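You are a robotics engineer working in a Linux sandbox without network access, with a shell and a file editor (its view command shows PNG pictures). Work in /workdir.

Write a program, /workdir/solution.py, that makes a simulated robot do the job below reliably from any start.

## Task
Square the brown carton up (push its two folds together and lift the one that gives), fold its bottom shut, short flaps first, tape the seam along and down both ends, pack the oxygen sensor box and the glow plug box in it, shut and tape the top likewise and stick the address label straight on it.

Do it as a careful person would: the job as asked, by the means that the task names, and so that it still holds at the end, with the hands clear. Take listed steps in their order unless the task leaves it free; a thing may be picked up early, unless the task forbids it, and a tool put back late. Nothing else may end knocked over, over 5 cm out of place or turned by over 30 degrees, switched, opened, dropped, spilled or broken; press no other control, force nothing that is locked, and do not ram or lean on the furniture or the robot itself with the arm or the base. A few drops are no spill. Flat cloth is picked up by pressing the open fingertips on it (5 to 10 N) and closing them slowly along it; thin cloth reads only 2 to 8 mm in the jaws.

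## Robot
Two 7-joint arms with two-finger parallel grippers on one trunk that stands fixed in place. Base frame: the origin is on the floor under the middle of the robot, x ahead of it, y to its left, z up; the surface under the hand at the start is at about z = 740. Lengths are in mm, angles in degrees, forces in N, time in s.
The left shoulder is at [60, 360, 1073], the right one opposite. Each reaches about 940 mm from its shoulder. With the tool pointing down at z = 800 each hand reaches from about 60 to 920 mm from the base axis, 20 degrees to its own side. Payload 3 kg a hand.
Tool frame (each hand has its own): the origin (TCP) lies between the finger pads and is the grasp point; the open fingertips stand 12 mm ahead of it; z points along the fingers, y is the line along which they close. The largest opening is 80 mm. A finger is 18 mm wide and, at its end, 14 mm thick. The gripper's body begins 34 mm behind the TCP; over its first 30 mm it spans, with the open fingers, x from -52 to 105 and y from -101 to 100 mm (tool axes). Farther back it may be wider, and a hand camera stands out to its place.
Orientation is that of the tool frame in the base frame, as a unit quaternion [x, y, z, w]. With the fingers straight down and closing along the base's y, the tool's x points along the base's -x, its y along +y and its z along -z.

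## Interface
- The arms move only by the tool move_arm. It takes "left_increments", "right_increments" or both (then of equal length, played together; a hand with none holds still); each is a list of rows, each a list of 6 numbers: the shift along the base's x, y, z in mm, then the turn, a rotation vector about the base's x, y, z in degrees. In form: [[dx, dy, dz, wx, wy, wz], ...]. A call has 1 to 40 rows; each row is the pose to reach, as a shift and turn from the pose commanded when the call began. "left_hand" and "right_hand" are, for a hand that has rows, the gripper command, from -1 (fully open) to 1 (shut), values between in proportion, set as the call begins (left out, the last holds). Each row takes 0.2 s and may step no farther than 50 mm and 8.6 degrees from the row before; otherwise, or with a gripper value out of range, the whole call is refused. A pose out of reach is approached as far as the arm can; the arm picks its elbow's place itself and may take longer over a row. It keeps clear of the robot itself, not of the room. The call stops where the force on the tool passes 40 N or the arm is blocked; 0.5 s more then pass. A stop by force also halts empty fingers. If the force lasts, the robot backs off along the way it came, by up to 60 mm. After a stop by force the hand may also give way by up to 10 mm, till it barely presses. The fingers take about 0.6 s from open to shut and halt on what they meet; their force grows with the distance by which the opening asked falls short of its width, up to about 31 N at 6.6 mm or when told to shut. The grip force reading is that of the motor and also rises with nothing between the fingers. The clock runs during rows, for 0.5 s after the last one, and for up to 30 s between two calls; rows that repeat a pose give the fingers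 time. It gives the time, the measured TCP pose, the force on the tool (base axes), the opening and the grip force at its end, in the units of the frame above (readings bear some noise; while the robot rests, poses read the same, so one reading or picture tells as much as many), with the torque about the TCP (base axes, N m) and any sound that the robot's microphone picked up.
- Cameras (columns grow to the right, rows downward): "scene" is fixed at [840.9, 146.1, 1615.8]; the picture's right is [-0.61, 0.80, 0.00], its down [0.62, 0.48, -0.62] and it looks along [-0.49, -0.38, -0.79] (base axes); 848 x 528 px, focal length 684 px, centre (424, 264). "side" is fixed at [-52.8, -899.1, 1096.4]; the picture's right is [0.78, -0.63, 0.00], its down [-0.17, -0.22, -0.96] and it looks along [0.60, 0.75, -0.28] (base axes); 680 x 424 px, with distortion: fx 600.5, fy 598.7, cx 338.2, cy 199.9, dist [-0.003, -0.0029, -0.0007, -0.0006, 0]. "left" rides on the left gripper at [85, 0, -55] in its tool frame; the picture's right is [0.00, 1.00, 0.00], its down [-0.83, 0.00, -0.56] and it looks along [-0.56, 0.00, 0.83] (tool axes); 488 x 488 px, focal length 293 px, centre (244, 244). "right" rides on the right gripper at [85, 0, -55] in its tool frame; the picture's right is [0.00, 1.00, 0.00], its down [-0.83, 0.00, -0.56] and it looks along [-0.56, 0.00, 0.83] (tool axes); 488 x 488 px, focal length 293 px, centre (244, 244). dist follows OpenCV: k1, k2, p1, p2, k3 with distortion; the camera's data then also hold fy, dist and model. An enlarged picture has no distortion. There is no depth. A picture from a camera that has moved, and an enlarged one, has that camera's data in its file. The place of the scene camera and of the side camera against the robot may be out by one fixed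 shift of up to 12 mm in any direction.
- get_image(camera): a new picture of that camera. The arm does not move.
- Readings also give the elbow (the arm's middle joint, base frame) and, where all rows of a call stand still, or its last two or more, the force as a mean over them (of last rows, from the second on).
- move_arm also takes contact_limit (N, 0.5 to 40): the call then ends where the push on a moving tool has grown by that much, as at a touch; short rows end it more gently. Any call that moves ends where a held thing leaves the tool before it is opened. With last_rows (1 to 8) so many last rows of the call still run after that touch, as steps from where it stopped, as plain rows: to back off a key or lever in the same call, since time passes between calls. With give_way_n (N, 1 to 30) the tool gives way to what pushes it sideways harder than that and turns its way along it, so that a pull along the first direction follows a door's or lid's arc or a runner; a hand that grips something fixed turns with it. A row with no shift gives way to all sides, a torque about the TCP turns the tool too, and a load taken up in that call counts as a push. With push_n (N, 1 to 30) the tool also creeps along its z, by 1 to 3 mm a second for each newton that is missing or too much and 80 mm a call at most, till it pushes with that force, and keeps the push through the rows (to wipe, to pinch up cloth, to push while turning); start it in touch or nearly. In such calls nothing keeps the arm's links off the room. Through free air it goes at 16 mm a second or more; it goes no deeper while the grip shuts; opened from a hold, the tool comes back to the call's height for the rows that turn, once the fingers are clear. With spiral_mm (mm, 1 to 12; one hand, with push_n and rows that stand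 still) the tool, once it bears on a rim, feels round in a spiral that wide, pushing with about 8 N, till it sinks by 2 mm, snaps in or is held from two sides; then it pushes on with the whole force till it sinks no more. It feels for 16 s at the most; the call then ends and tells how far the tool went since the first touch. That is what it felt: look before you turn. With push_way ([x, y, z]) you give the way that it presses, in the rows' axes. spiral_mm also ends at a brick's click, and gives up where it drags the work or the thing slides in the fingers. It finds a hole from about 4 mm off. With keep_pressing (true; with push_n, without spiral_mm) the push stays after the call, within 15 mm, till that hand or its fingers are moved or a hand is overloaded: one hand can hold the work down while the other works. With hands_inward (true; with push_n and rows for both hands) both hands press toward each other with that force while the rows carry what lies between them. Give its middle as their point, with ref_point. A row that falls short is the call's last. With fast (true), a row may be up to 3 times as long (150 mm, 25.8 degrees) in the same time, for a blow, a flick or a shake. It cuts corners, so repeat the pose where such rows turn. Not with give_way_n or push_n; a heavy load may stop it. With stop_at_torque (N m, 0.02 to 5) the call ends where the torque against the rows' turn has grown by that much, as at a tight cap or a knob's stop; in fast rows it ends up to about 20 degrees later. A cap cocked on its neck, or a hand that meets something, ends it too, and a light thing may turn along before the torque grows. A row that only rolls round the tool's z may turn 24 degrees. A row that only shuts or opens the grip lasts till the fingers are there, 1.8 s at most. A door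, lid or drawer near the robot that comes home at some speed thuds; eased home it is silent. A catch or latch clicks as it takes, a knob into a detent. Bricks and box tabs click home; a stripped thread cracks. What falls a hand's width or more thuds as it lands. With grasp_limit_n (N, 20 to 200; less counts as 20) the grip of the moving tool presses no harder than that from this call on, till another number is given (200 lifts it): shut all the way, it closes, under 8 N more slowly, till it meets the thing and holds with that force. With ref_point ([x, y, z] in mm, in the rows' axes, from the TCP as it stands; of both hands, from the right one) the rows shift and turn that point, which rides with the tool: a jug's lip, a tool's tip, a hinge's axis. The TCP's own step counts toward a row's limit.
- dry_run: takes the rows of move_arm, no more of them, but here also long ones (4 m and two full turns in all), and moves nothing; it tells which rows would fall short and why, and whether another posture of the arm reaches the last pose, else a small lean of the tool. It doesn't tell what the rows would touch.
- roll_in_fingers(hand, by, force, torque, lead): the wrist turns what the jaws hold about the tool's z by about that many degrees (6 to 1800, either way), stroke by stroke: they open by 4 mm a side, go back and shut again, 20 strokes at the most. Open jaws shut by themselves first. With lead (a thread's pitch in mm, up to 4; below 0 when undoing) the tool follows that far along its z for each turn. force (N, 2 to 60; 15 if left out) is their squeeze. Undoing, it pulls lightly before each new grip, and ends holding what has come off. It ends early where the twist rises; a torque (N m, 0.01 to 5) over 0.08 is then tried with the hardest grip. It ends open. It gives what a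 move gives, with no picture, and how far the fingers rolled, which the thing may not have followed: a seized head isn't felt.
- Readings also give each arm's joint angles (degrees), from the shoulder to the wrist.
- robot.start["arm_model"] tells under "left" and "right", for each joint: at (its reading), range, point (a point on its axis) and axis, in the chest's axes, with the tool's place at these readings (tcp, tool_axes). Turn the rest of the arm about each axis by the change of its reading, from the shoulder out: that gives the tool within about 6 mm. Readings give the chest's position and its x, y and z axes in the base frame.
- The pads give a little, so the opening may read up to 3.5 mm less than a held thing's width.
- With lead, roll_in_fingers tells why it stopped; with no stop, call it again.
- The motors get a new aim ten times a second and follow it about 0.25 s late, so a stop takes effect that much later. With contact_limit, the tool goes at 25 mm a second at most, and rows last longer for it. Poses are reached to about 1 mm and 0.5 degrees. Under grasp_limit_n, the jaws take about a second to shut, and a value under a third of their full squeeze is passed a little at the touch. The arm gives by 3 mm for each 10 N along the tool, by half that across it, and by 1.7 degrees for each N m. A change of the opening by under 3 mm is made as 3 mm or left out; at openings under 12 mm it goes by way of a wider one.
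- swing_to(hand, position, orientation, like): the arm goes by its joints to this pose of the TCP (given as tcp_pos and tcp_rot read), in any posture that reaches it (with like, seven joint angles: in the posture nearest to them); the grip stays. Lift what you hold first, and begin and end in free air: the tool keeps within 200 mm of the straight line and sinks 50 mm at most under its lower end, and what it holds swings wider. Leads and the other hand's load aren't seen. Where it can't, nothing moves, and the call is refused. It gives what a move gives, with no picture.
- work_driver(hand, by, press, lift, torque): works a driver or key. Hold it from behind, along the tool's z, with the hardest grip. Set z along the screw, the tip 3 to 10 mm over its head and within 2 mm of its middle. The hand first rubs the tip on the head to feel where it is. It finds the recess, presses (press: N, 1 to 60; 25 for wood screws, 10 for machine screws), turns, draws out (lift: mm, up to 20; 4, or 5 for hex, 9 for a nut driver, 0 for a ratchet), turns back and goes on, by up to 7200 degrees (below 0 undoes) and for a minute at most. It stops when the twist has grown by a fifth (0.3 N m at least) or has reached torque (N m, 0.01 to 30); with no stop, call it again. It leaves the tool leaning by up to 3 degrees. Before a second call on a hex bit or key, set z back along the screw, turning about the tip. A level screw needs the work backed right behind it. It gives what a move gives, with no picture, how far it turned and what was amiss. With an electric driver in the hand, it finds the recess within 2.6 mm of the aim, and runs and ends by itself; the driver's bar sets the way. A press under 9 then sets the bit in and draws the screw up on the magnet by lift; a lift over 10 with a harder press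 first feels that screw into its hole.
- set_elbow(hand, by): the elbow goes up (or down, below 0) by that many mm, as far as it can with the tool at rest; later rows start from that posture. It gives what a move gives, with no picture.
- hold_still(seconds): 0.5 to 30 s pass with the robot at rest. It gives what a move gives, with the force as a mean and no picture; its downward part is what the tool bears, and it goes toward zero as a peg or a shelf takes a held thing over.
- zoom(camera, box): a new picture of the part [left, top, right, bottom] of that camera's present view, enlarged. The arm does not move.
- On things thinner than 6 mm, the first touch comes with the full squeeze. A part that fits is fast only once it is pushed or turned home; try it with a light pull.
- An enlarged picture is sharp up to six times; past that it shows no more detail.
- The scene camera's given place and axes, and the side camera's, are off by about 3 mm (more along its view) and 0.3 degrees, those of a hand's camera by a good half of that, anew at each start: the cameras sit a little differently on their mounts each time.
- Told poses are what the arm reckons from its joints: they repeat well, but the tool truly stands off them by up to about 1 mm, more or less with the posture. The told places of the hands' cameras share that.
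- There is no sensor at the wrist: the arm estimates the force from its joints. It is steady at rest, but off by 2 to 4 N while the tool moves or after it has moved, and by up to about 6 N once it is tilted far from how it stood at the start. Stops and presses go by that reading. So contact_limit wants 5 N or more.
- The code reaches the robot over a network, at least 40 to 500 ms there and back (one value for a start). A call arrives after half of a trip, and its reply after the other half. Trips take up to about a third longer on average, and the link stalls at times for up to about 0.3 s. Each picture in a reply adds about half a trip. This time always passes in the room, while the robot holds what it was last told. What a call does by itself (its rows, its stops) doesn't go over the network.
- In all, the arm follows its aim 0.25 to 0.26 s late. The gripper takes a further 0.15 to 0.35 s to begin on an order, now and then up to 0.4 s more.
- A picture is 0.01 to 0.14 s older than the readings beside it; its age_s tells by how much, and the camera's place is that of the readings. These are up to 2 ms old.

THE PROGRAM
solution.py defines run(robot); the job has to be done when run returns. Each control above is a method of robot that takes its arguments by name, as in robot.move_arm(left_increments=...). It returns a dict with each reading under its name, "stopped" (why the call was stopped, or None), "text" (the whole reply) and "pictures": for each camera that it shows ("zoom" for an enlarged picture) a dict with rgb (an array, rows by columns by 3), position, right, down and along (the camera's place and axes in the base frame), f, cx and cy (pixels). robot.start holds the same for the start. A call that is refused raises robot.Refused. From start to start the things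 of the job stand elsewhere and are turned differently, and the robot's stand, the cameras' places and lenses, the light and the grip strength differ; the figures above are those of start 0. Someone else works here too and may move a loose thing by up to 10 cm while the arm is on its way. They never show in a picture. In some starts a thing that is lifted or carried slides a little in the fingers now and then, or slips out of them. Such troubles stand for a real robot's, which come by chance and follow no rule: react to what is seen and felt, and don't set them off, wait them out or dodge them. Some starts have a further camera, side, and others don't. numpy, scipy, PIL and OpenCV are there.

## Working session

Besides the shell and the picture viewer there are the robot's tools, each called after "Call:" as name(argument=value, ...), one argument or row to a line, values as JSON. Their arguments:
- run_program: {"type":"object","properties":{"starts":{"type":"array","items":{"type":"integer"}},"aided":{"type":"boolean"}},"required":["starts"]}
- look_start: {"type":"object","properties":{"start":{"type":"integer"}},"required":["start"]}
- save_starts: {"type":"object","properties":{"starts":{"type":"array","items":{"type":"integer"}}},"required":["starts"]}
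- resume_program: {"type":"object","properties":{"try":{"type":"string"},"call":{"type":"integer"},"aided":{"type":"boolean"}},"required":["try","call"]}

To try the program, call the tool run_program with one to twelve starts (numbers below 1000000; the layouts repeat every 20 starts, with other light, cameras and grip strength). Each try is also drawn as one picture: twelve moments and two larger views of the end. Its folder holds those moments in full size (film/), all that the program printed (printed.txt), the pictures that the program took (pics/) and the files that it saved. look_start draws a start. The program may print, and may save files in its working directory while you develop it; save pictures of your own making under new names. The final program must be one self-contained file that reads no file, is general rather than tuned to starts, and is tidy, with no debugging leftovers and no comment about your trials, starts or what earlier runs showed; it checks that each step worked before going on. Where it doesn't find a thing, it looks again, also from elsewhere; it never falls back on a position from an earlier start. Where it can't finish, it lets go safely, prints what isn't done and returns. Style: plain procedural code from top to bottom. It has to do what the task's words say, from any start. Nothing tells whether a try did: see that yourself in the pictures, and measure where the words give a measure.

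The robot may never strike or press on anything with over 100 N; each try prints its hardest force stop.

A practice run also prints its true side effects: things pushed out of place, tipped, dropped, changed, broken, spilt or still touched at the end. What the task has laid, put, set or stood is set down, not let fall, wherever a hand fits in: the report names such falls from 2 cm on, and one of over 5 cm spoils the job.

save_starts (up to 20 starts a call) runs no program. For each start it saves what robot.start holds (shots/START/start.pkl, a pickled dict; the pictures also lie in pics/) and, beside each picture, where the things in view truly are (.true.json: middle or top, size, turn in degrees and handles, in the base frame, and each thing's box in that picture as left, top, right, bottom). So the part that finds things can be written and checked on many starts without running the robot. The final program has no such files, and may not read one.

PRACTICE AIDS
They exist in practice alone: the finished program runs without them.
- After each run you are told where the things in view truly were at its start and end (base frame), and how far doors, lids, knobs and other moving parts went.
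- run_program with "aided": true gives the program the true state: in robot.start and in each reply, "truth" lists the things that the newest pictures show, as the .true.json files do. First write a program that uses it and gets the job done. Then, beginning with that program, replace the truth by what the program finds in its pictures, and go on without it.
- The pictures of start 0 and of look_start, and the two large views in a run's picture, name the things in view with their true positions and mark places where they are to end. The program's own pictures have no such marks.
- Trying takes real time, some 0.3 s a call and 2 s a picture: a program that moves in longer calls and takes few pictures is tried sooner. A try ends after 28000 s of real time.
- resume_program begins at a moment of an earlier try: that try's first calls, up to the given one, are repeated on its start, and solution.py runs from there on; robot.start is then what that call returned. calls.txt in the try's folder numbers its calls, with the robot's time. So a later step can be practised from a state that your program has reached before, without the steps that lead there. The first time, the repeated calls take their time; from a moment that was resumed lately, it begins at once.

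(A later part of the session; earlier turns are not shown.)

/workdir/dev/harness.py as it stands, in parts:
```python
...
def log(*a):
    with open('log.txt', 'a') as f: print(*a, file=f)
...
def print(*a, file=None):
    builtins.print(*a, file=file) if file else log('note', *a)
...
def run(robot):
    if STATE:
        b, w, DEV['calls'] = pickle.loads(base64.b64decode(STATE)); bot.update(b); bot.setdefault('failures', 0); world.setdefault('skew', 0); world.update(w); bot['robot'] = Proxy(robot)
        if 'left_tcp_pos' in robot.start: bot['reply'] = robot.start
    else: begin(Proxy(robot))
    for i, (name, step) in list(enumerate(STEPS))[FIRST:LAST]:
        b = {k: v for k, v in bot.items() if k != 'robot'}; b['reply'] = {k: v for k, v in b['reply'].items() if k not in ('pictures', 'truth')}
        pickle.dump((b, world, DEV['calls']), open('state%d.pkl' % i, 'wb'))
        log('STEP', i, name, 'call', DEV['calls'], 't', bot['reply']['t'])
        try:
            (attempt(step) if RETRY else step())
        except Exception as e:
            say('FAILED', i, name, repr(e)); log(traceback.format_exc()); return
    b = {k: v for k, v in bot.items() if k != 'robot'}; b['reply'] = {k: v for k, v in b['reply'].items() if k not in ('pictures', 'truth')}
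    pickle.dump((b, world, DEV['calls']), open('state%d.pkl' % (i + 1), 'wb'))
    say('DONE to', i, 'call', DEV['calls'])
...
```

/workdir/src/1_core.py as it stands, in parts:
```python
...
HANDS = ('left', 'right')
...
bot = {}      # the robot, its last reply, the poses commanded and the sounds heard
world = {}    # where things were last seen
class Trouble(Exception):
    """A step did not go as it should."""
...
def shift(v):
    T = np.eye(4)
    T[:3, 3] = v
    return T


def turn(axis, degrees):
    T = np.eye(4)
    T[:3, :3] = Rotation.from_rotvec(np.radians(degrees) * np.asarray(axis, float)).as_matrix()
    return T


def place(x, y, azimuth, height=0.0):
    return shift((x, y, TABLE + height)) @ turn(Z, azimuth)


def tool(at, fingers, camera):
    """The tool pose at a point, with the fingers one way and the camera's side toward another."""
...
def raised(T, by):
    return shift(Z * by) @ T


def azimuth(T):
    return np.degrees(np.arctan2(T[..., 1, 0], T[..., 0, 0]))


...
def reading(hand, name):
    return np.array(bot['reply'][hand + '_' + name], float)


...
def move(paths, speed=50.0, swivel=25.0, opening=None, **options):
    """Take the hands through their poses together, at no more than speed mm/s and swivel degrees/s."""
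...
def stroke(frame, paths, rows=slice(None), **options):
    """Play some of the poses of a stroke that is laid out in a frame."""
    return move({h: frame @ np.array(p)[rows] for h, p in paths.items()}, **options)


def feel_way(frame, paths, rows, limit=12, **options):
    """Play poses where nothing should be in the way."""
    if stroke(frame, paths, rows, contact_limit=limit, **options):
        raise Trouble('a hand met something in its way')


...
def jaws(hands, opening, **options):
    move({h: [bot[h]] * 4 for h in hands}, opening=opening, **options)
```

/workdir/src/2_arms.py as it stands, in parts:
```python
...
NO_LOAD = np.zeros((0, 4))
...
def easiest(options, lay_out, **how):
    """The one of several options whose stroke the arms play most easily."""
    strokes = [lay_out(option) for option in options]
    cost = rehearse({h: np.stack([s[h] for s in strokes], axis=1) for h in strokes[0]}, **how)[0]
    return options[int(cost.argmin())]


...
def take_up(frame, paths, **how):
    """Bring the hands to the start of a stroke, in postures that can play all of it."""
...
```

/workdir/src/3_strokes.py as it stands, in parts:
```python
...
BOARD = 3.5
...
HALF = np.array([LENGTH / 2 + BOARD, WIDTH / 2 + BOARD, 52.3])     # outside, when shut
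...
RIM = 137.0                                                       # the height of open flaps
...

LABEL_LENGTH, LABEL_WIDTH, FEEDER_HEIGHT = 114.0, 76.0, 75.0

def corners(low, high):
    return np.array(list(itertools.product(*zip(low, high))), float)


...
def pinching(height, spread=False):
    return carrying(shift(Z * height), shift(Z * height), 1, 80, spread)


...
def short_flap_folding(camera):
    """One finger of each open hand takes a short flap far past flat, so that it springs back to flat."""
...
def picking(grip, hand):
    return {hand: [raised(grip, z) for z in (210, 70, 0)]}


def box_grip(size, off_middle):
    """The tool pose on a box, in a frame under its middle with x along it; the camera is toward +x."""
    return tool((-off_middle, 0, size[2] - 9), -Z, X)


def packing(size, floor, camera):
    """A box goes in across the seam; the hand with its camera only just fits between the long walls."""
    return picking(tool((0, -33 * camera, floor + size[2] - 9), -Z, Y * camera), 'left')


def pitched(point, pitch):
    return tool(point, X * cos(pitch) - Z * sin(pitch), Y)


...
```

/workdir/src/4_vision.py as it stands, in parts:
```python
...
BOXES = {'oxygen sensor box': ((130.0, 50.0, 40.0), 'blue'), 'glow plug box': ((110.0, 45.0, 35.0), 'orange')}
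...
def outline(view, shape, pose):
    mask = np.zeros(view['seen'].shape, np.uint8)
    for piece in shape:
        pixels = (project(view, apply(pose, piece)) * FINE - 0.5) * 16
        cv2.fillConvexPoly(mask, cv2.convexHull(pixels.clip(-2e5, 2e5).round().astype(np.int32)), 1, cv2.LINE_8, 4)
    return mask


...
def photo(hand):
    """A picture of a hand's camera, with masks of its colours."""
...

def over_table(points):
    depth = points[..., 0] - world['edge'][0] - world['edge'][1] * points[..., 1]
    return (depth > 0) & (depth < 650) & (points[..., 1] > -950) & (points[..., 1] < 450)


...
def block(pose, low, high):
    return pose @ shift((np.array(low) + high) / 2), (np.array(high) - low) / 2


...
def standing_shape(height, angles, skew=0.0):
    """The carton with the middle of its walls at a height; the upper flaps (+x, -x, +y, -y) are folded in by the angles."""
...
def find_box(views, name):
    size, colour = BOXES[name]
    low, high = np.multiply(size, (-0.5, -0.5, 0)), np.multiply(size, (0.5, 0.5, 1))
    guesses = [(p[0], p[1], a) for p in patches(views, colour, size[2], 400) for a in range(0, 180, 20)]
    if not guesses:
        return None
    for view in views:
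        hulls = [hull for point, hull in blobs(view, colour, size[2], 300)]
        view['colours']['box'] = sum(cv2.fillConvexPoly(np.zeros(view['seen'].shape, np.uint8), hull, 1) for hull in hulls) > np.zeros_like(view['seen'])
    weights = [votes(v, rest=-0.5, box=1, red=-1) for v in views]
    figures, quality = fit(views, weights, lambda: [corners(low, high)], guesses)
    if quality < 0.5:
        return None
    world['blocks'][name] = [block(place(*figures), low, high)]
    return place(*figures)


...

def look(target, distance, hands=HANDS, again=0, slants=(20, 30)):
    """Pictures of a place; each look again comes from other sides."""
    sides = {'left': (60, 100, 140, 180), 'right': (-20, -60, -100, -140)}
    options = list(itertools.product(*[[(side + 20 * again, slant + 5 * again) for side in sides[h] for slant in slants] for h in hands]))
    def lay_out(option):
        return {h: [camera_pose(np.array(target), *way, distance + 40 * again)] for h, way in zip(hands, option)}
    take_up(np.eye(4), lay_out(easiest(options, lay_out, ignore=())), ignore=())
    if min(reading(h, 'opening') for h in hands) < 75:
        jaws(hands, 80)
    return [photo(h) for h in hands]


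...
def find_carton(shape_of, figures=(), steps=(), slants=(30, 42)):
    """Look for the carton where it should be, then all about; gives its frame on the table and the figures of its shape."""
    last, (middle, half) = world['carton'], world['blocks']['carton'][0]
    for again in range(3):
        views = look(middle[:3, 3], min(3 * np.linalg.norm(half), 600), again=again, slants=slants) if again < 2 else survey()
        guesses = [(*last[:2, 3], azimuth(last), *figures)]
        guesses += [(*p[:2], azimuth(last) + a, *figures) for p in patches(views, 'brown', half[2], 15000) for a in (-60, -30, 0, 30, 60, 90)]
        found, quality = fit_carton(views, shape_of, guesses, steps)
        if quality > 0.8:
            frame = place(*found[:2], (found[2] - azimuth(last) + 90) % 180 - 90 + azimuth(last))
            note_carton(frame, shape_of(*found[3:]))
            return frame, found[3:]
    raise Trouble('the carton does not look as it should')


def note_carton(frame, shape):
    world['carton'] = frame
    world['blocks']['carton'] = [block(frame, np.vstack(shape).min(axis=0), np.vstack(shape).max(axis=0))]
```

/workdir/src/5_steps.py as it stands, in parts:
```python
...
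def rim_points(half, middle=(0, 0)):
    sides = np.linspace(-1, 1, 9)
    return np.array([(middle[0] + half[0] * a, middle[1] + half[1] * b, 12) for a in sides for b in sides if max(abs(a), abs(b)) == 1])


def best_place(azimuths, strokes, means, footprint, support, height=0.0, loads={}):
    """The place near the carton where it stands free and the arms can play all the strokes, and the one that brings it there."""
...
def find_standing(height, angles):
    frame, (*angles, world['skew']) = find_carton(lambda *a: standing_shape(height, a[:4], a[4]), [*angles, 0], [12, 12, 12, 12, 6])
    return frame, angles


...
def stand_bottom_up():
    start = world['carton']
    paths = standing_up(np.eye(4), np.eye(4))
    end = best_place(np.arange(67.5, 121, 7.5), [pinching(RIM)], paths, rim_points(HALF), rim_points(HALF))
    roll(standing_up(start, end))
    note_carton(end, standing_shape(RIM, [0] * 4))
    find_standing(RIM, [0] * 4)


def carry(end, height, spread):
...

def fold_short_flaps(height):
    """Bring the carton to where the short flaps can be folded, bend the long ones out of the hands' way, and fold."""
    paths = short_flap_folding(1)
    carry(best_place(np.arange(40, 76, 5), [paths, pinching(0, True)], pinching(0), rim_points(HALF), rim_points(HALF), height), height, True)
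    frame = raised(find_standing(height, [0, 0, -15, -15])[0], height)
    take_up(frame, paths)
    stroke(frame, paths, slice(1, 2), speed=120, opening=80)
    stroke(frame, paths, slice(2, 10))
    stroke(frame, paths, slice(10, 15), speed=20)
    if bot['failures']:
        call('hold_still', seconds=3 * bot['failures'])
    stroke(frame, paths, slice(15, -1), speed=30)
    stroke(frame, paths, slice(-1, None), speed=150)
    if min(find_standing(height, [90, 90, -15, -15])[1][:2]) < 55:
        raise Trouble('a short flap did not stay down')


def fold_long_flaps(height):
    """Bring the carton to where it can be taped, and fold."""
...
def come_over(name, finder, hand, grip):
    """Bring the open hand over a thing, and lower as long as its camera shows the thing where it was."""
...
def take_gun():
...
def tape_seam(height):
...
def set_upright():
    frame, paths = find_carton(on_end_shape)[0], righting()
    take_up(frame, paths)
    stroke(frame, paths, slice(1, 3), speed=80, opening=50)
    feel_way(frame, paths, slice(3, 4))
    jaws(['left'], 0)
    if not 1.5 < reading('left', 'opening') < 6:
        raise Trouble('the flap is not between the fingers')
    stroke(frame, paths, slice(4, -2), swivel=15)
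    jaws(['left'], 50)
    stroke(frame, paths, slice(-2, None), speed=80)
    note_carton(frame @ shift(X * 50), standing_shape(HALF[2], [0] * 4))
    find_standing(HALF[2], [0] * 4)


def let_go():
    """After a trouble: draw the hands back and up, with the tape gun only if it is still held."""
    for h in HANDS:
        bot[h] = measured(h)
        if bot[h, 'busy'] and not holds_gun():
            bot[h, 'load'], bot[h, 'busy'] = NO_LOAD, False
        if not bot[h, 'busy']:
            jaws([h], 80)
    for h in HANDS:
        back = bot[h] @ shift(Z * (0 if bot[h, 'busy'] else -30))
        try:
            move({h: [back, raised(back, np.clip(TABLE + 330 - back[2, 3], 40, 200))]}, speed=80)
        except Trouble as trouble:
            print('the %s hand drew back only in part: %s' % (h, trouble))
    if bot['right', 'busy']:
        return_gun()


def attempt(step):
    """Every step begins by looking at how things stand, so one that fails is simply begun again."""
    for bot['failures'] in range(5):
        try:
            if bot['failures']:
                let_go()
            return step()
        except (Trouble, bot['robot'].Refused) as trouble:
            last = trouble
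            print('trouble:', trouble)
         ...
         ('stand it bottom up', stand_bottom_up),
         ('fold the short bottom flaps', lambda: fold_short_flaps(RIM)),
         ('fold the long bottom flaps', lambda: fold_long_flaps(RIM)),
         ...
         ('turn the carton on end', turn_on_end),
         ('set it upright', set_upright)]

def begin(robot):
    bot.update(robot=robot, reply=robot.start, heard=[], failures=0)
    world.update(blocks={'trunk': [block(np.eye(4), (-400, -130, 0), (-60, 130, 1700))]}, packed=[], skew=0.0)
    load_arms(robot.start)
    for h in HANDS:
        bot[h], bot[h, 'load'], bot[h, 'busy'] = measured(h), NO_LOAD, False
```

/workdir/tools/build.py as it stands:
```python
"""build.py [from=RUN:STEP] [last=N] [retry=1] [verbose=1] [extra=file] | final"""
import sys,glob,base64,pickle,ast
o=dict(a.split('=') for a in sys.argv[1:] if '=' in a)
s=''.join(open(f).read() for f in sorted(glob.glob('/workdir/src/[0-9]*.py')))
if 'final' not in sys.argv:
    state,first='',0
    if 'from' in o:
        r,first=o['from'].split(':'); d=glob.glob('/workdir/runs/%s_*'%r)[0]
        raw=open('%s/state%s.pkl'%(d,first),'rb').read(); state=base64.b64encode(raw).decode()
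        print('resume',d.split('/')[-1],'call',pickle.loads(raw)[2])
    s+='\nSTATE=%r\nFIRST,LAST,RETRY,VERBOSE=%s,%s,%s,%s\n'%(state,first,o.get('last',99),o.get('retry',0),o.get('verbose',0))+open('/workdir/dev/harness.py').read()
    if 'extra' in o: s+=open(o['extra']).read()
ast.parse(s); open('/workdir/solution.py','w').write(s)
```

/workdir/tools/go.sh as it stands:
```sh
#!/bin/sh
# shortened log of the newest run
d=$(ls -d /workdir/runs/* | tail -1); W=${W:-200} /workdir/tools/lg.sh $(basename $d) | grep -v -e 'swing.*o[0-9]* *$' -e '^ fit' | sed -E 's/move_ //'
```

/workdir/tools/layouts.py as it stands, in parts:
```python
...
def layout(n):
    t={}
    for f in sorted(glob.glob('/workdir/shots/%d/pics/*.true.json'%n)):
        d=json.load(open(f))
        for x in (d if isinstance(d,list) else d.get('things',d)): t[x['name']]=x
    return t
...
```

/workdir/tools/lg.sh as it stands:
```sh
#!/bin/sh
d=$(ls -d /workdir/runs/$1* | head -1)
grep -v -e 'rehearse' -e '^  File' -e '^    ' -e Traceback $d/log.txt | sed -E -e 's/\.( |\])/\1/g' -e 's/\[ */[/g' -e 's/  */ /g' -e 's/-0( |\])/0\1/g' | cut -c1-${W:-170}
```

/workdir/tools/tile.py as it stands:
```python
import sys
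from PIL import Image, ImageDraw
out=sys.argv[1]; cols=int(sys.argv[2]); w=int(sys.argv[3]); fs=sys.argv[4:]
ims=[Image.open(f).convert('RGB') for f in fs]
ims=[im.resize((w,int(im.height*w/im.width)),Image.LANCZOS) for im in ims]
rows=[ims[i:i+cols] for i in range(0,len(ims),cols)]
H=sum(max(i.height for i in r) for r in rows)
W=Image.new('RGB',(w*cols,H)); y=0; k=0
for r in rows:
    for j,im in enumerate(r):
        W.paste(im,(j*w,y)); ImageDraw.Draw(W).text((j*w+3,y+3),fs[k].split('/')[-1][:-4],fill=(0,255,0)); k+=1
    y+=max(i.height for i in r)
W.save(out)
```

View /workdir/out/t.png

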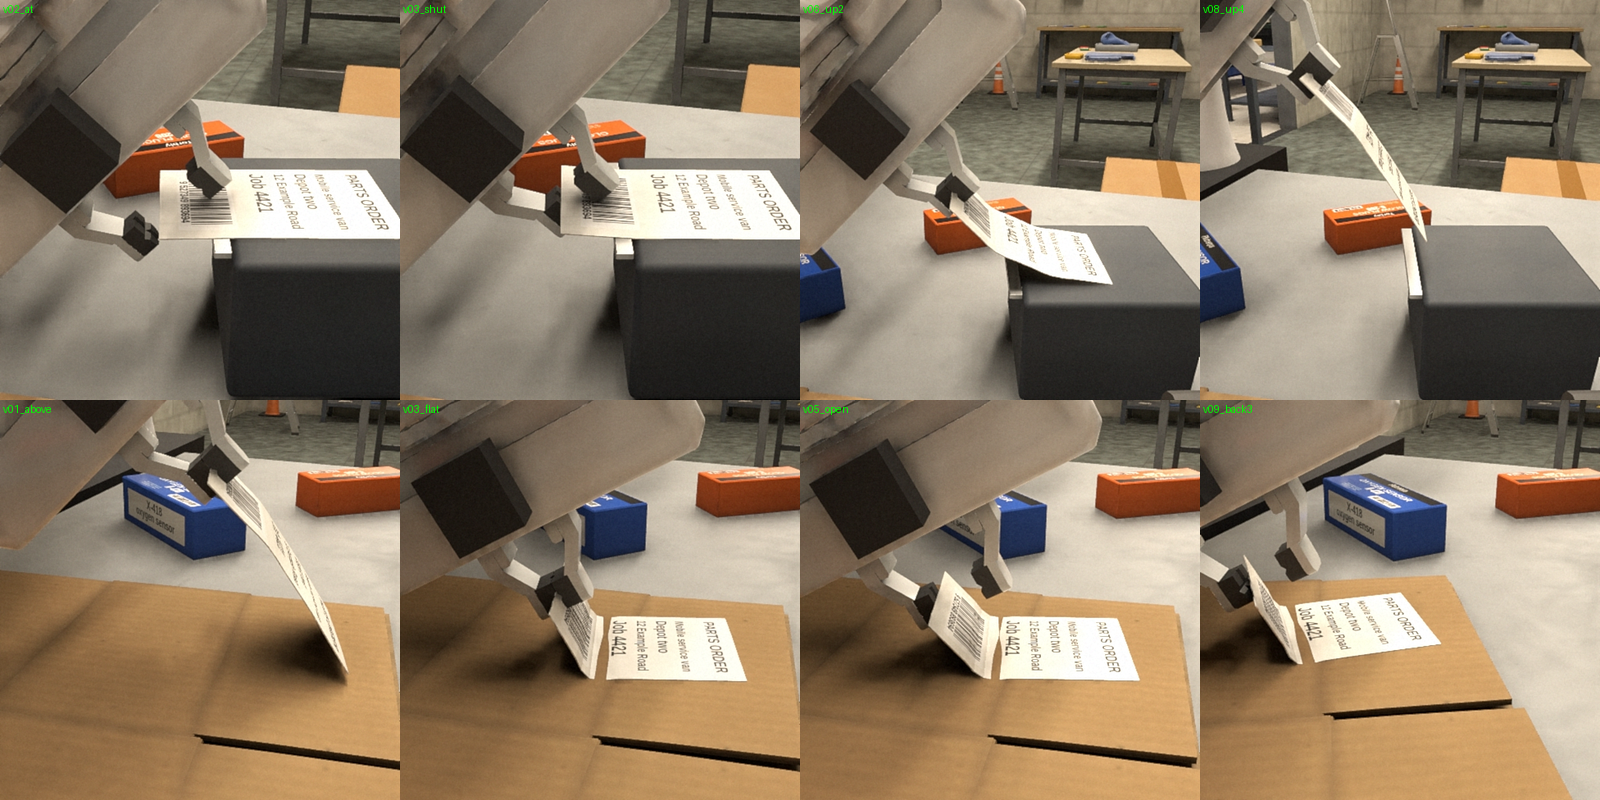

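```bash
cd /workdir
python3 - <<'E'
import re
p='/workdir/src/3_strokes.py'; s=open(p).read()
a=s.index('def box_grip'); b=s.index('def pitched')
s=s[:a]+'''def packing(floor, camera=1):
    """A box goes in across the seam, into the middle, where the short flaps miss it. The hand only just fits between the long walls."""
    return picking(shift((0, -7 * camera, floor - HALF[2])) @ turn(Z, 90 * camera) @ BOX_GRIP, 'left')


'''+s[b:]
s=s.replace('''LABEL_LENGTH, LABEL_WIDTH, FEEDER_HEIGHT''','''# A box's frame lies under its middle, x along it.
BOX_GRIP = tool((-22, 0, 31), -Z, X)
BOX_LOAD = np.array([(x, 0, 11, 30) for x in (-22, 7, 37, 66)], float)

LABEL_LENGTH, LABEL_WIDTH, FEEDER_HEIGHT''')
s=s.replace("return {hand: [raised(grip, z) for z in (210, 70, 0)]}","return {hand: [raised(grip, z) for z in (230, 70, 0)]}")
open(p,'w').write(s)

p='/workdir/src/4_vision.py'; s=open(p).read()
s=s.replace('''    world['blocks'][name] = [block(place(*figures), low, high)]
    return place(*figures)
''','''    world['blocks'][name] = [block(place(*figures), low, high)]
    return turned_like(figures, world.get(name, np.eye(4)))
''')
s=s.replace('''def over_table(points):''','''def turned_like(figures, last):
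    """The frame of a thing that looks the same after half a turn, the way round that is nearer to the last."""
    return place(*figures[:2], (figures[2] - azimuth(last) + 90) % 180 - 90 + azimuth(last))


def share(view, colour, shape, pose):
    """How much of a shape's outline has a colour."""
    mask = (outline(view, shape, pose) > 0) & view['seen']
    return np.count_nonzero(view['colours'][colour][mask]) / max(np.count_nonzero(mask), 200)


def over_table(points):''')
s=s.replace("frame = place(*found[:2], (found[2] - azimuth(last) + 90) % 180 - 90 + azimuth(last))","frame = turned_like(found, last)")
s=s.replace('''def look(target, distance, hands=HANDS, again=0, slants=(20, 30)):
    """Pictures of a place; each look again comes from other sides."""
''','''def look(target, distance, again=0, slants=(20, 30)):
    """Pictures of a place by the free hands; each look again comes from other sides."""
    hands = [h for h in HANDS if not bot[h, 'busy']]
''')
open(p,'w').write(s)

p='/workdir/src/5_steps.py'; s=open(p).read()
a=s.index('def fold_short_flaps'); b=s.index("    frame = raised(find_standing(height, [0, 0, -15, -15])[0], height)\n    take_up(frame, paths)")
s=s[:a]+'''def spread_long_flaps(height, *further):
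    """Bring the carton to where the short flaps can be folded, and bend the long ones out of the hands' way."""
    find_standing(height, [0] * 4)
    strokes = [short_flap_folding(1), pinching(0, True), *further]
    carry(best_place(np.arange(40, 76, 5), strokes, pinching(0), rim_points(HALF), rim_points(HALF), height), height, True)


def fold_short_flaps(height):
    paths = short_flap_folding(1)
'''+s[b:]
s=s.replace('''    note_carton(end, standing_shape(RIM, [0] * 4))
    find_standing(RIM, [0] * 4)
''','''    note_carton(end, standing_shape(RIM, [0] * 4))
''')
s=s.replace('''    note_carton(frame @ shift(X * 50), standing_shape(HALF[2], [0] * 4))
    find_standing(HALF[2], [0] * 4)
''','''    note_carton(frame @ shift(X * 50), standing_shape(HALF[2], [0] * 4))


def pack(name):
    (length, width, height), colour = BOXES[name]
    floor = BOARD + sum(world['packed'].values())
    frame = raised(find_standing(HALF[2], [0, 0, -15, -15])[0], HALF[2])
    world[name] = easiest([world[name] @ turn(Z, a) for a in (0, 180)], lambda pose: picking(pose @ BOX_GRIP, 'left'), ignore=(name,))
    paths = come_over(name, lambda views: find_box(views, name), 'left', lambda pose: pose @ BOX_GRIP)
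    feel_way(np.eye(4), paths, slice(2, 3))
    jaws(['left'], 0, grasp_limit_n=20)
    jaws(['left'], 0)
    held = reading('left', 'opening')
    if not height - 5 < held < width + 2:
        raise Trouble('the %s is not between the fingers' % name)
    bot['left', 'load'], bot['left', 'busy'] = BOX_LOAD, True
    world['blocks'].pop(name)
    stroke(np.eye(4), paths, slice(1, None, -1), speed=100)
    paths = packing(floor, easiest([1, -1], lambda camera: {h: frame @ p for h, p in packing(floor, camera).items()}))
    take_up(frame, paths, loads={'left': BOX_LOAD})
    goal = frame @ paths['left'][2]
    if move({'left': raised(goal, 10)}, contact_limit=15):
        raise Trouble('the %s met something on its way in' % name)
    move({'left': raised(goal, -8)}, speed=15, contact_limit=6)
    jaws(['left'], 80, grasp_limit_n=200)
    bot['left', 'load'], bot['left', 'busy'] = NO_LOAD, False
    world['packed'][name] = width + height - held
    stroke(frame, paths, slice(1, None, -1), speed=80)
    top = corners((-width / 2, -length / 2, 0), (width / 2, length / 2, 0))
    log('note share', share(photo('left'), colour, [top], raised(frame, floor + height - HALF[2])))
''')
s=s.replace("""         ('fold the short bottom flaps', lambda: fold_short_flaps(RIM)),""","""         ('fold the short bottom flaps', lambda: (spread_long_flaps(RIM), fold_short_flaps(RIM))),""")
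s=s.replace("""         ('set it upright', set_upright)]""","""         ('set it upright', set_upright),
         ('open the top', lambda: spread_long_flaps(HALF[2], packing(BOARD))),
         ('pack the oxygen sensor box', lambda: pack('oxygen sensor box')),
         ('pack the glow plug box', lambda: pack('glow plug box')),
         ('fold the short top flaps', lambda: fold_short_flaps(HALF[2])),
         ('fold the long top flaps', lambda: fold_long_flaps(HALF[2])),
         ('take the tape gun', lambda: (find_standing(HALF[2], [90, 90, 50, 50]), take_gun())),
         ('tape the top', lambda: tape_seam(HALF[2])),
         ('put the gun back', return_gun)]""")
s=s.replace("packed=[]","packed={}")
open(p,'w').write(s)
p='/workdir/dev/harness.py'; s=open(p).read()
s=s.replace("world.update(w); bot['robot']","world.update(w); world['packed'] = world['packed'] or {}; bot['robot']")
open(p,'w').write(s)
E
python3 tools/build.py from=089:10 last=13 verbose=1
```

```text
resume 089_start0 call 228
```

Call:
resume_program(
  try="089_start0",
  call=228,
  aided=true,
)

```text
start 0: the program ran to its end; ended at 679 s after 63 calls; force stops 0; side effects: none; picture: runs/090_start0/film.png
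truly, at the start (base frame, mm): brown carton middle [370.0, -215.0, 742.0], turned -90.0 degrees; oxygen sensor box middle [353.0, -21.0, 760.0], turned 133.0 degrees; brown carton inside top [325.0, -215.0, 828.0], turned -90.0 degrees; glow plug box middle [326.0, 179.0, 757.0], turned -155.0 degrees; address label middle [485.0, 40.0, 815.0], turned -90.0 degrees; brown carton back top flap middle [464.0, -385.0, 752.0], turned to 0.0 degrees (shut 90.0, open 0.0); brown carton right top flap middle [460.0, -420.0, 745.0], turned to -0.0 degrees (shut 90.0, open 0.0); label feeder middle [511.0, 40.0, 777.0], turned -90.0 degrees; brown carton back wall middle [370.0, -385.0, 752.0], turned to 178.0 degrees (shut 90.0, open 0.0); brown carton right wall middle [370.0, -420.0, 745.0], turned to 2.0 degrees (shut 90.0, open 0.0); red tape gun middle [384.0, -636.0, 769.0], turned 10.0 degrees; leaflet middle [769.0, -300.0, 873.0], turned -90.0 degrees; brown carton front top flap middle [464.0, -215.0, 742.0], turned to 0.0 degrees (shut 90.0, open 0.0); brown carton back bottom flap middle [276.0, -385.0, 752.0], turned to 0.0 degrees (shut 90.0, open 0.0); brown carton right bottom flap middle [280.0, -420.0, 745.0], turned to -0.0 degrees (shut 90.0, open 0.0); brown carton left top flap middle [460.0, -180.0, 749.0], turned to 0.0 degrees (shut 90.0, open 0.0)
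truly, at the end (base frame, mm): brown carton middle [425.0, -160.0, 792.0], turned 55.0 degrees; oxygen sensor box middle [503.0, -211.0, 764.0], turned -35.0 degrees; brown carton inside top [496.0, -210.0, 748.0], turned 55.0 degrees; glow plug box middle [503.0, -212.0, 801.0], turned 144.0 degrees; address label middle [485.0, 40.0, 815.0], turned -90.0 degrees; brown carton back top flap middle [579.0, -261.0, 885.0], turned to -14.4 degrees (shut 90.0, open 0.0); brown carton front top flap middle [417.0, -154.0, 885.0], turned to -13.9 degrees (shut 90.0, open 0.0); brown carton left top flap middle [428.0, -307.0, 882.0], turned to 0.0 degrees (shut 90.0, open 0.0); brown carton right top flap middle [568.0, -108.0, 882.0], turned to 0.1 degrees (shut 90.0, open 0.0); brown carton back wall middle [571.0, -255.0, 792.0], turned to 92.2 degrees (shut 90.0, open 0.0); brown carton left wall middle [428.0, -307.0, 792.0], turned to 87.8 degrees (shut 90.0, open 0.0); brown carton right wall middle [569.0, -108.0, 792.0], turned to 87.8 degrees (shut 90.0, open 0.0); brown carton back bottom flap middle [536.0, -230.0, 742.0], turned to 90.2 degrees (shut 90.0, open 0.0); brown carton right bottom flap middle [545.0, -144.0, 746.0], turned to 89.9 degrees (shut 90.0, open 0.0); brown carton left bottom flap middle [451.0, -271.0, 746.0], turned to 89.9 degrees (shut 90.0, open 0.0); brown carton front bottom flap middle [461.0, -185.0, 742.0], turned to 90.2 degrees (shut 90.0, open 0.0)
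truly, parts that move: brown carton back top flap turns from 90 (shut) to 0 (open) degrees: 0 at the start, -14.4 to 0.1 on the way, -14.4 at the end; brown carton right top flap turns from 90 (shut) to 0 (open) degrees: -0 at the start, -0.2 to 0.1 on the way, 0.1 at the end; brown carton back wall turns from 90 (shut) to 0 (open) degrees: 178 at the start, 92.2 to 178 on the way, 92.2 at the end; brown carton right wall turns from 90 (shut) to 0 (open) degrees: 2 at the start, 2 to 87.8 on the way, 87.8 at the end; brown carton front top flap turns from 90 (shut) to 0 (open) degrees: 0 at the start, -13.9 to 0.4 on the way, -13.9 at the end; brown carton back bottom flap turns from 90 (shut) to 0 (open) degrees: 0 at the start, 0 to 90.2 on the way, 90.2 at the end; brown carton right bottom flap turns from 90 (shut) to 0 (open) degrees: -0 at the start, -0 to 90 on the way, 89.9 at the end; brown carton left top flap turns from 90 (shut) to 0 (open) degrees: 0 at the start, 0 to 0 on the way, 0 at the end
DONE to 12 call 291
```

```bash
cd /workdir && W=150 tools/go.sh | tail -62
```

```text
STEP 10 open the top call 228 t 536.4
 #229 swing L[457 3 1270] F[-2 1 -2] o79 R[458 -342 1261] F[-2 1 -1] o79.9 | [473 -84 792] 8.0 t90 
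 #230 swing L[457 4 1270] F[0 1 -1] o79 R[578 -328 1270] F[-4 0 -1] o79.9 
 #231 L[457 3 1269] F[0 0 1] o79 R[578 -328 1269] F[-2 0 0] o79.9 
 carton [488.5 -172.5 6.8] [0.6 -0.2 -1.1 -1 -3 ] 
 place [500 -205 55] 10s
 #234 swing L[535 -80 1035] F[-1 2 0] o79 R[578 -329 1269] F[-2 0 -1] o79.9 | [473 -84 792] 8.0 t90 bbf=90 fbf=90 lw=88 rbf=90
 #235 swing L[535 -80 1035] F[1 0 0] o79 R[442 -266 1035] F[-2 -1 0] o79.9 gap40 
 #236 L[535 -80 1035] F[2 2 -1] o79 R[442 -265 1036] F[-1 0 -1] o79.9 
 #237 L[535 -80 960] F[-1 3 0] o79 R[442 -265 961] F[-2 0 0] o79.9 
 #238 L[535 -79 916] F[0 0 0] o79 R[442 -265 916] F[-1 1 -1] o79.9 
 #239 L[535 -79 916] F[0 1 0] o3 R[442 -265 916] F[-1 0 -1] o3.4 | [473 -87 792] 7.0 t90 bbf=90 fbf=90 lw=88 rbf=90
 #240 L[463 -107 926] F[0 -2 -1] o3 R[535 -304 926] F[0 5 -1] o3.6 gap34 | [426 -157 803] 53.0 t90 bbf=90 fbf=90 lbf=90 lw=88 rbf=90
 #241 L[463 -106 916] F[-2 -4 0] o3 R[536 -304 916] F[0 4 0] o3.6 gap35 | [426 -157 793] 53.0 t90 bbf=90 fbf=90 lbf=90 lw=88 rbf=90
 #242 L[463 -107 916] F[2 2 0] o80 R[536 -304 916] F[-1 0 0] o79.7 gap34 | [426 -158 792] 54.0 t90 bbf=90 fbf=90 lbf=90 lw=88 rbf=90
 #243 L[392 -130 915] F[-1 3 -2] o80 R[608 -280 916] F[-1 0 -2] o79.7 gap32 | [425 -159 792] 55.0 t90 bbf=90 btf=-14 fbf=90 ftf=-14 lbf=90 lw=88
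 #244 L[392 -129 1036] F[0 1 -1] o80 R[607 -280 1036] F[0 0 -2] o79.7 gap18 
STEP 11 pack the oxygen sensor box call 244 t 578.7
 #245 swing L[457 5 1270] F[0 0 -1] o80 R[608 -280 1036] F[-1 -1 -2] o79.7 
 #246 swing L[457 5 1270] F[-2 1 -1] o80 R[578 -329 1271] F[0 0 -4] o79.7 
 #247 L[457 5 1271] F[-1 1 -2] o80 R[579 -328 1271] F[-1 -1 -3] o79.7 
 carton [499.2 -207.7 55.1] [-0.2 -0.1 -13.8 -15.9 -0.3] true front [425.0, -159.0, 792.0] yaw 55.0 tilt 90 mid [498 -206.5 792 ] bbf=90 btf=-14 fbf=9
 #250 swing L[342 -7 1001] F[0 0 0] o80 R[579 -328 1271] F[-1 0 -2] o79.7 
 #251 L[342 -6 1001] F[0 0 0] o80 R[579 -328 1271] F[-1 0 -2] o79.7 
 #252 L[342 -6 1001] F[0 0 0] o80 R[579 -328 1271] F[-1 0 -2] o79.7 
 #253 L[342 -6 1001] F[0 0 0] o80 R[579 -328 1271] F[-1 0 -2] o79.7 
 #255 L[338 -3 840] F[0 2 -2] o80 R[579 -328 1271] F[-1 0 -2] o79.7 
 #257 L[338 -3 771] F[0 2 1] o80 R[579 -328 1271] F[-1 0 -2] o79.7 
 #258 L[338 -3 771] F[0 2 1] o49 R[579 -328 1271] F[-2 0 -2] o79.7 
 #259 L[338 -3 771] F[0 1 1] o49 R[579 -328 1271] F[-2 0 -2] o79.7 
 #260 L[338 -3 1001] F[0 2 -3] o49 R[579 -328 1271] F[-2 0 -1] o79.7 
 #261 swing L[523 -224 1005] F[-2 1 -1] o49 R[579 -328 1271] F[-2 1 -1] o79.7 
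 #262 swing L[523 -224 1004] F[0 3 -1] o49 R[483 -514 1206] F[-1 1 0] o79.7 
 #263 L[523 -224 1004] F[0 3 -1] o49 R[483 -514 1206] F[-1 1 0] o79.7 
 #264 L[523 -224 785] F[0 0 -2] o49 R[483 -514 1206] F[-2 0 0] o79.7 
 #265 L[524 -225 774] F[2 2 -1] o49 R[483 -514 1206] F[-2 0 0] o79.7 ["stopped in row 6 (left hand): the force on the tool changed by as much as
 #266 L[523 -224 774] F[1 2 0] o80 R[483 -514 1206] F[-2 0 0] o79.7 
 #267 L[522 -224 1004] F[0 2 -2] o80 R[483 -514 1206] F[-2 0 0] o79.7 
note share 0.6785949686916402
STEP 12 pack the glow plug box call 268 t 631.8
 #269 swing L[467 -20 1290] F[1 1 -2] o80 R[483 -514 1206] F[-2 1 -1] o79.7 
 #270 swing L[467 -20 1290] F[-2 1 -2] o80 R[353 -331 1290] F[0 0 -2] o79.7 
 #271 L[467 -20 1290] F[-1 0 -1] o80 R[354 -332 1290] F[-1 0 -2] o79.7 
 carton [499.5 -208.2 54.4] [0.6 -2.9 -14.5 -14.6 -2.5] true front [425.0, -160.0, 792.0] yaw 55.0 tilt 90 mid [498 -207.5 792 ] bbf=90 btf=-14 fbf=90
 #274 swing L[349 190 1001] F[0 0 -1] o80 R[354 -332 1290] F[-3 1 0] o79.7 
 #275 L[349 190 1001] F[0 0 -1] o80 R[354 -332 1290] F[-3 1 0] o79.7 
 #276 L[349 190 1001] F[0 0 -1] o80 R[354 -332 1290] F[-3 1 0] o79.7 
 #277 L[349 190 1001] F[0 0 -1] o80 R[354 -332 1290] F[-3 1 0] o79.7 
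 #279 L[348 188 841] F[-1 1 0] o80 R[354 -332 1290] F[-2 0 -1] o79.7 
 #281 L[348 188 771] F[1 1 -1] o80 R[354 -332 1290] F[-2 0 -1] o79.7 
 #282 L[348 188 771] F[-2 3 10] o44 R[354 -332 1290] F[-2 0 -1] o79.7 
 #283 L[348 188 771] F[0 2 1] o44 R[354 -332 1290] F[-2 0 -1] o79.7 
 #284 L[348 188 1002] F[0 1 -4] o44 R[354 -332 1290] F[-2 0 0] o79.7 
 #285 swing L[524 -225 1045] F[0 2 -3] o44 R[354 -332 1290] F[-1 1 0] o79.7 
 #286 L[523 -225 1046] F[0 1 -3] o44 R[354 -332 1290] F[-1 1 0] o79.7 
 #287 L[523 -226 825] F[0 1 -1] o44 R[354 -332 1290] F[-1 0 -1] o79.7 
 #288 L[523 -226 814] F[0 1 1] o44 R[354 -332 1290] F[-1 0 -1] o79.7 ["stopped in row 6 (left hand): the force on the tool changed by as much as
 #289 L[522 -225 814] F[0 2 0] o80 R[354 -332 1290] F[-1 0 -1] o79.7 
 #290 L[523 -225 1045] F[1 1 -1] o80 R[354 -332 1290] F[0 0 -2] o79.7 
note share 0.6490862396248186
DONE to 12 call 291
```

View /workdir/runs/090_start0/film.png

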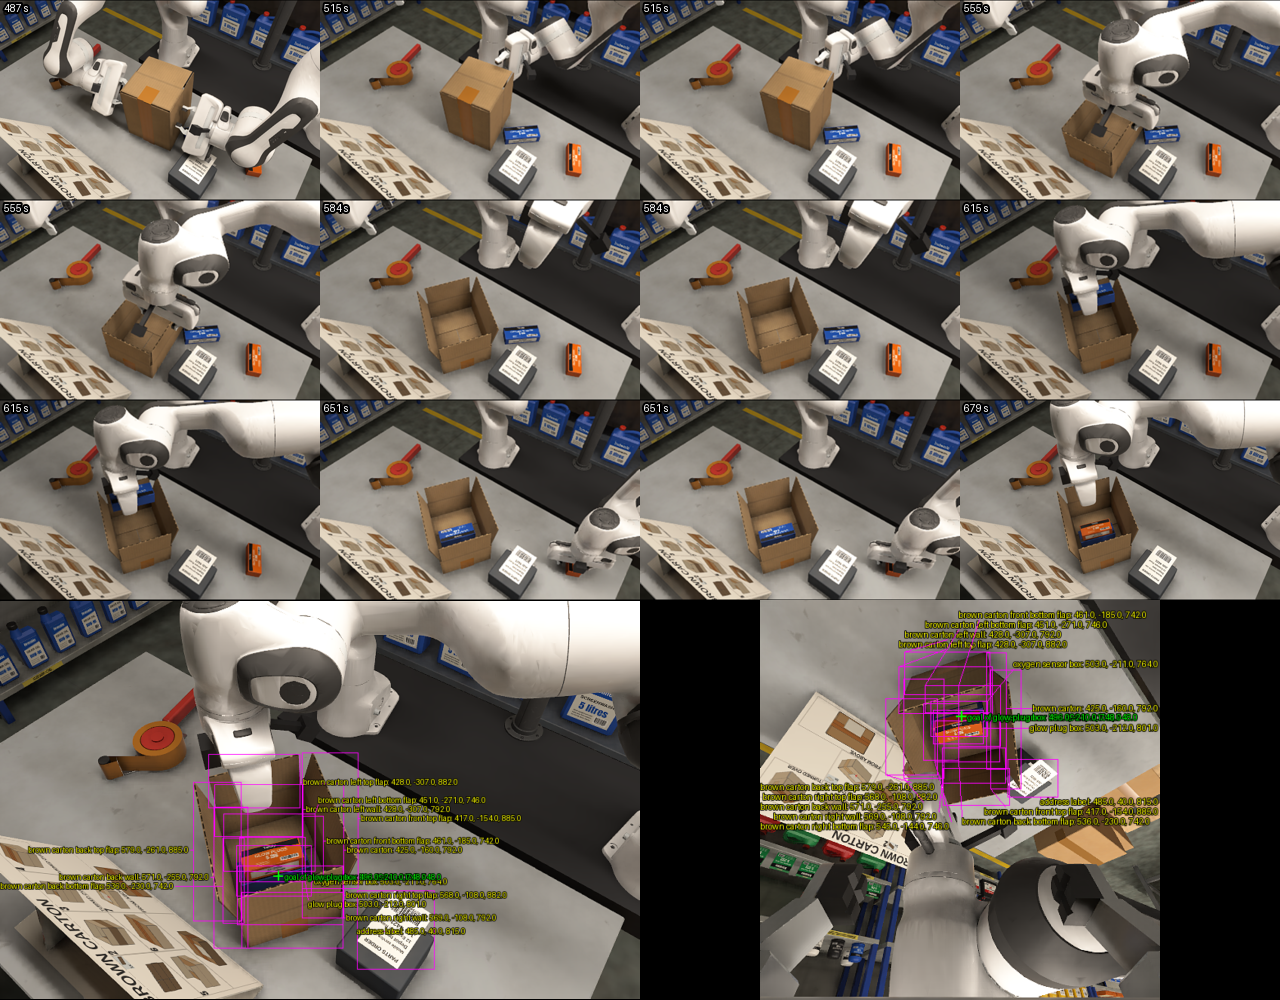

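```bash
cd /workdir && python3 - <<'E'
import sys; sys.path.insert(0,'tools')
from layouts import layout
t=layout(0)
for k in ('brown carton inside','brown carton','oxygen sensor box','address label','label feeder','red tape gun'): print(t[k])
E
python3 tools/build.py from=090:13 last=18 verbose=1
```

```text
{'name': 'brown carton inside', 'top': [325.0, -215.0, 828.0], 'size': [228.0, 158.0], 'yaw': -90.0}
{'name': 'brown carton', 'centre': [370.0, -215.0, 742.0], 'size': [240.0, 101.0, 4.0], 'yaw': -90.0, 'tilt': 0, 'foot_top_z': [740.0, 743.0]}
{'name': 'oxygen sensor box', 'centre': [353.0, -21.0, 760.0], 'size': [130.0, 50.0, 40.0], 'yaw': 133.0, 'tilt': 0, 'foot_top_z': [740.0, 780.0], 'box': [155, 217, 243, 252]}
{'name': 'address label', 'centre': [485.0, 40.0, 815.0], 'size': [76.0, 114.0, 0.0], 'yaw': -90.0, 'tilt': 0, 'foot_top_z': [814.0, 816.0], 'box': [210, 173, 285, 192]}
{'name': 'label feeder', 'centre': [511.0, 40.0, 777.0], 'size': [120.0, 118.0, 75.0], 'yaw': -90.0, 'tilt': 0, 'foot_top_z': [740.0, 815.0], 'box': [219, 171, 305, 231]}
{'name': 'red tape gun', 'centre': [384.0, -636.0, 769.0], 'size': [307.0, 125.0, 58.0], 'yaw': 10.0, 'tilt': 0, 'foot_top_z': [740.0, 798.0], 'handles': [[295.0, -669.0, 769.0]], 'box': [485, 318, 659, 426]}
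resume 090_start0 call 291
```

Call:
resume_program(
  try="090_start0",
  call=291,
  aided=true,
)

```text
start 0: the program ran to its end; ended at 730 s after 40 calls; force stops 0; side effects: none; picture: runs/091_start0/film.png
truly, at the start (base frame, mm): brown carton middle [370.0, -215.0, 742.0], turned -90.0 degrees; oxygen sensor box middle [353.0, -21.0, 760.0], turned 133.0 degrees; brown carton inside top [325.0, -215.0, 828.0], turned -90.0 degrees; glow plug box middle [326.0, 179.0, 757.0], turned -155.0 degrees; address label middle [485.0, 40.0, 815.0], turned -90.0 degrees; brown carton back top flap middle [464.0, -385.0, 752.0], turned to 0.0 degrees (shut 90.0, open 0.0); brown carton right top flap middle [460.0, -420.0, 745.0], turned to -0.0 degrees (shut 90.0, open 0.0); label feeder middle [511.0, 40.0, 777.0], turned -90.0 degrees; brown carton back wall middle [370.0, -385.0, 752.0], turned to 178.0 degrees (shut 90.0, open 0.0); brown carton right wall middle [370.0, -420.0, 745.0], turned to 2.0 degrees (shut 90.0, open 0.0); red tape gun middle [384.0, -636.0, 769.0], turned 10.0 degrees; leaflet middle [769.0, -300.0, 873.0], turned -90.0 degrees; brown carton front top flap middle [464.0, -215.0, 742.0], turned to 0.0 degrees (shut 90.0, open 0.0); brown carton back bottom flap middle [276.0, -385.0, 752.0], turned to 0.0 degrees (shut 90.0, open 0.0); brown carton right bottom flap middle [280.0, -420.0, 745.0], turned to -0.0 degrees (shut 90.0, open 0.0); brown carton left top flap middle [460.0, -180.0, 749.0], turned to 0.0 degrees (shut 90.0, open 0.0)
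truly, at the end (base frame, mm): brown carton middle [425.0, -160.0, 792.0], turned 55.0 degrees; oxygen sensor box middle [503.0, -211.0, 764.0], turned -35.0 degrees; glow plug box middle [502.0, -211.0, 801.0], turned 144.0 degrees; address label middle [485.0, 40.0, 815.0], turned -90.0 degrees; brown carton right top flap middle [568.0, -108.0, 882.0], turned to 0.1 degrees (shut 90.0, open 0.0); brown carton left top flap middle [428.0, -307.0, 882.0], turned to 0.0 degrees (shut 90.0, open 0.0); brown carton front top flap middle [417.0, -154.0, 885.0], turned to -13.9 degrees (shut 90.0, open 0.0)
truly, parts that move: brown carton back top flap turns from 90 (shut) to 0 (open) degrees: 0 at the start, -14.4 to 0.1 on the way, -14.4 at the end; brown carton right top flap turns from 90 (shut) to 0 (open) degrees: -0 at the start, -0 to 0.1 on the way, 0.1 at the end; brown carton back wall turns from 90 (shut) to 0 (open) degrees: 178 at the start, 92.2 to 178 on the way, 92.2 at the end; brown carton right wall turns from 90 (shut) to 0 (open) degrees: 2 at the start, 2 to 87.8 on the way, 87.8 at the end; brown carton front top flap turns from 90 (shut) to 0 (open) degrees: 0 at the start, -13.9 to 0.4 on the way, -13.9 at the end; brown carton back bottom flap turns from 90 (shut) to 0 (open) degrees: 0 at the start, 0 to 90.2 on the way, 90.2 at the end; brown carton right bottom flap turns from 90 (shut) to 0 (open) degrees: -0 at the start, -0 to 90 on the way, 89.9 at the end; brown carton left top flap turns from 90 (shut) to 0 (open) degrees: 0 at the start, 0 to 0 on the way, 0 at the end
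FAILED 13 fold the short top flaps Trouble('the carton does not look as it should')
```

```bash
cd /workdir && grep -e fit -e edge runs/091_start0/log.txt | head -20; ls runs/091_start0/pics/*.png | head; python3 tools/tile.py out/t.png 4 400 $(ls runs/091_start0/pics/*.png | head -4)
```

```text
  fit [ 499.7 -207.6   54.5    0.7   -3.7  -14.6  -14.6   -2. ] q0.79 1.3s
  fit [ 498.7 -208.6   55.     0.3   -4.5  -14.1  -13.6    0. ] q0.79 1.3s
  fit [ 382.5 -634.6   11.5] q0.64 0.6s
  fit [ 380.8 -631.9   30.9] q0.50 0.6s
  fit [ 447.6 -289.8  325. ] q0.22 2.9s
  fit [ 771.8 -303.    -0.4] q0.62 0.6s
  fit [ 412.8 -278.7  260.2] q0.15 3.3s
  fit [408.6 -40.5 323.3] q0.30 2.7s
 edge (np.int64(184), np.float64(0.0))
  fit [430.8 418.5  -7.9 -67.2 -52.8 -38.9  20.9  31. ] q0.50 2.5s
runs/091_start0/pics/347_left.png
runs/091_start0/pics/351_left.png
runs/091_start0/pics/352_right.png
runs/091_start0/pics/356_left.png
runs/091_start0/pics/357_right.png
runs/091_start0/pics/362_left.png
runs/091_start0/pics/363_right.png
runs/091_start0/pics/367_left.png
runs/091_start0/pics/368_right.png
runs/091_start0/pics/372_left.png
```

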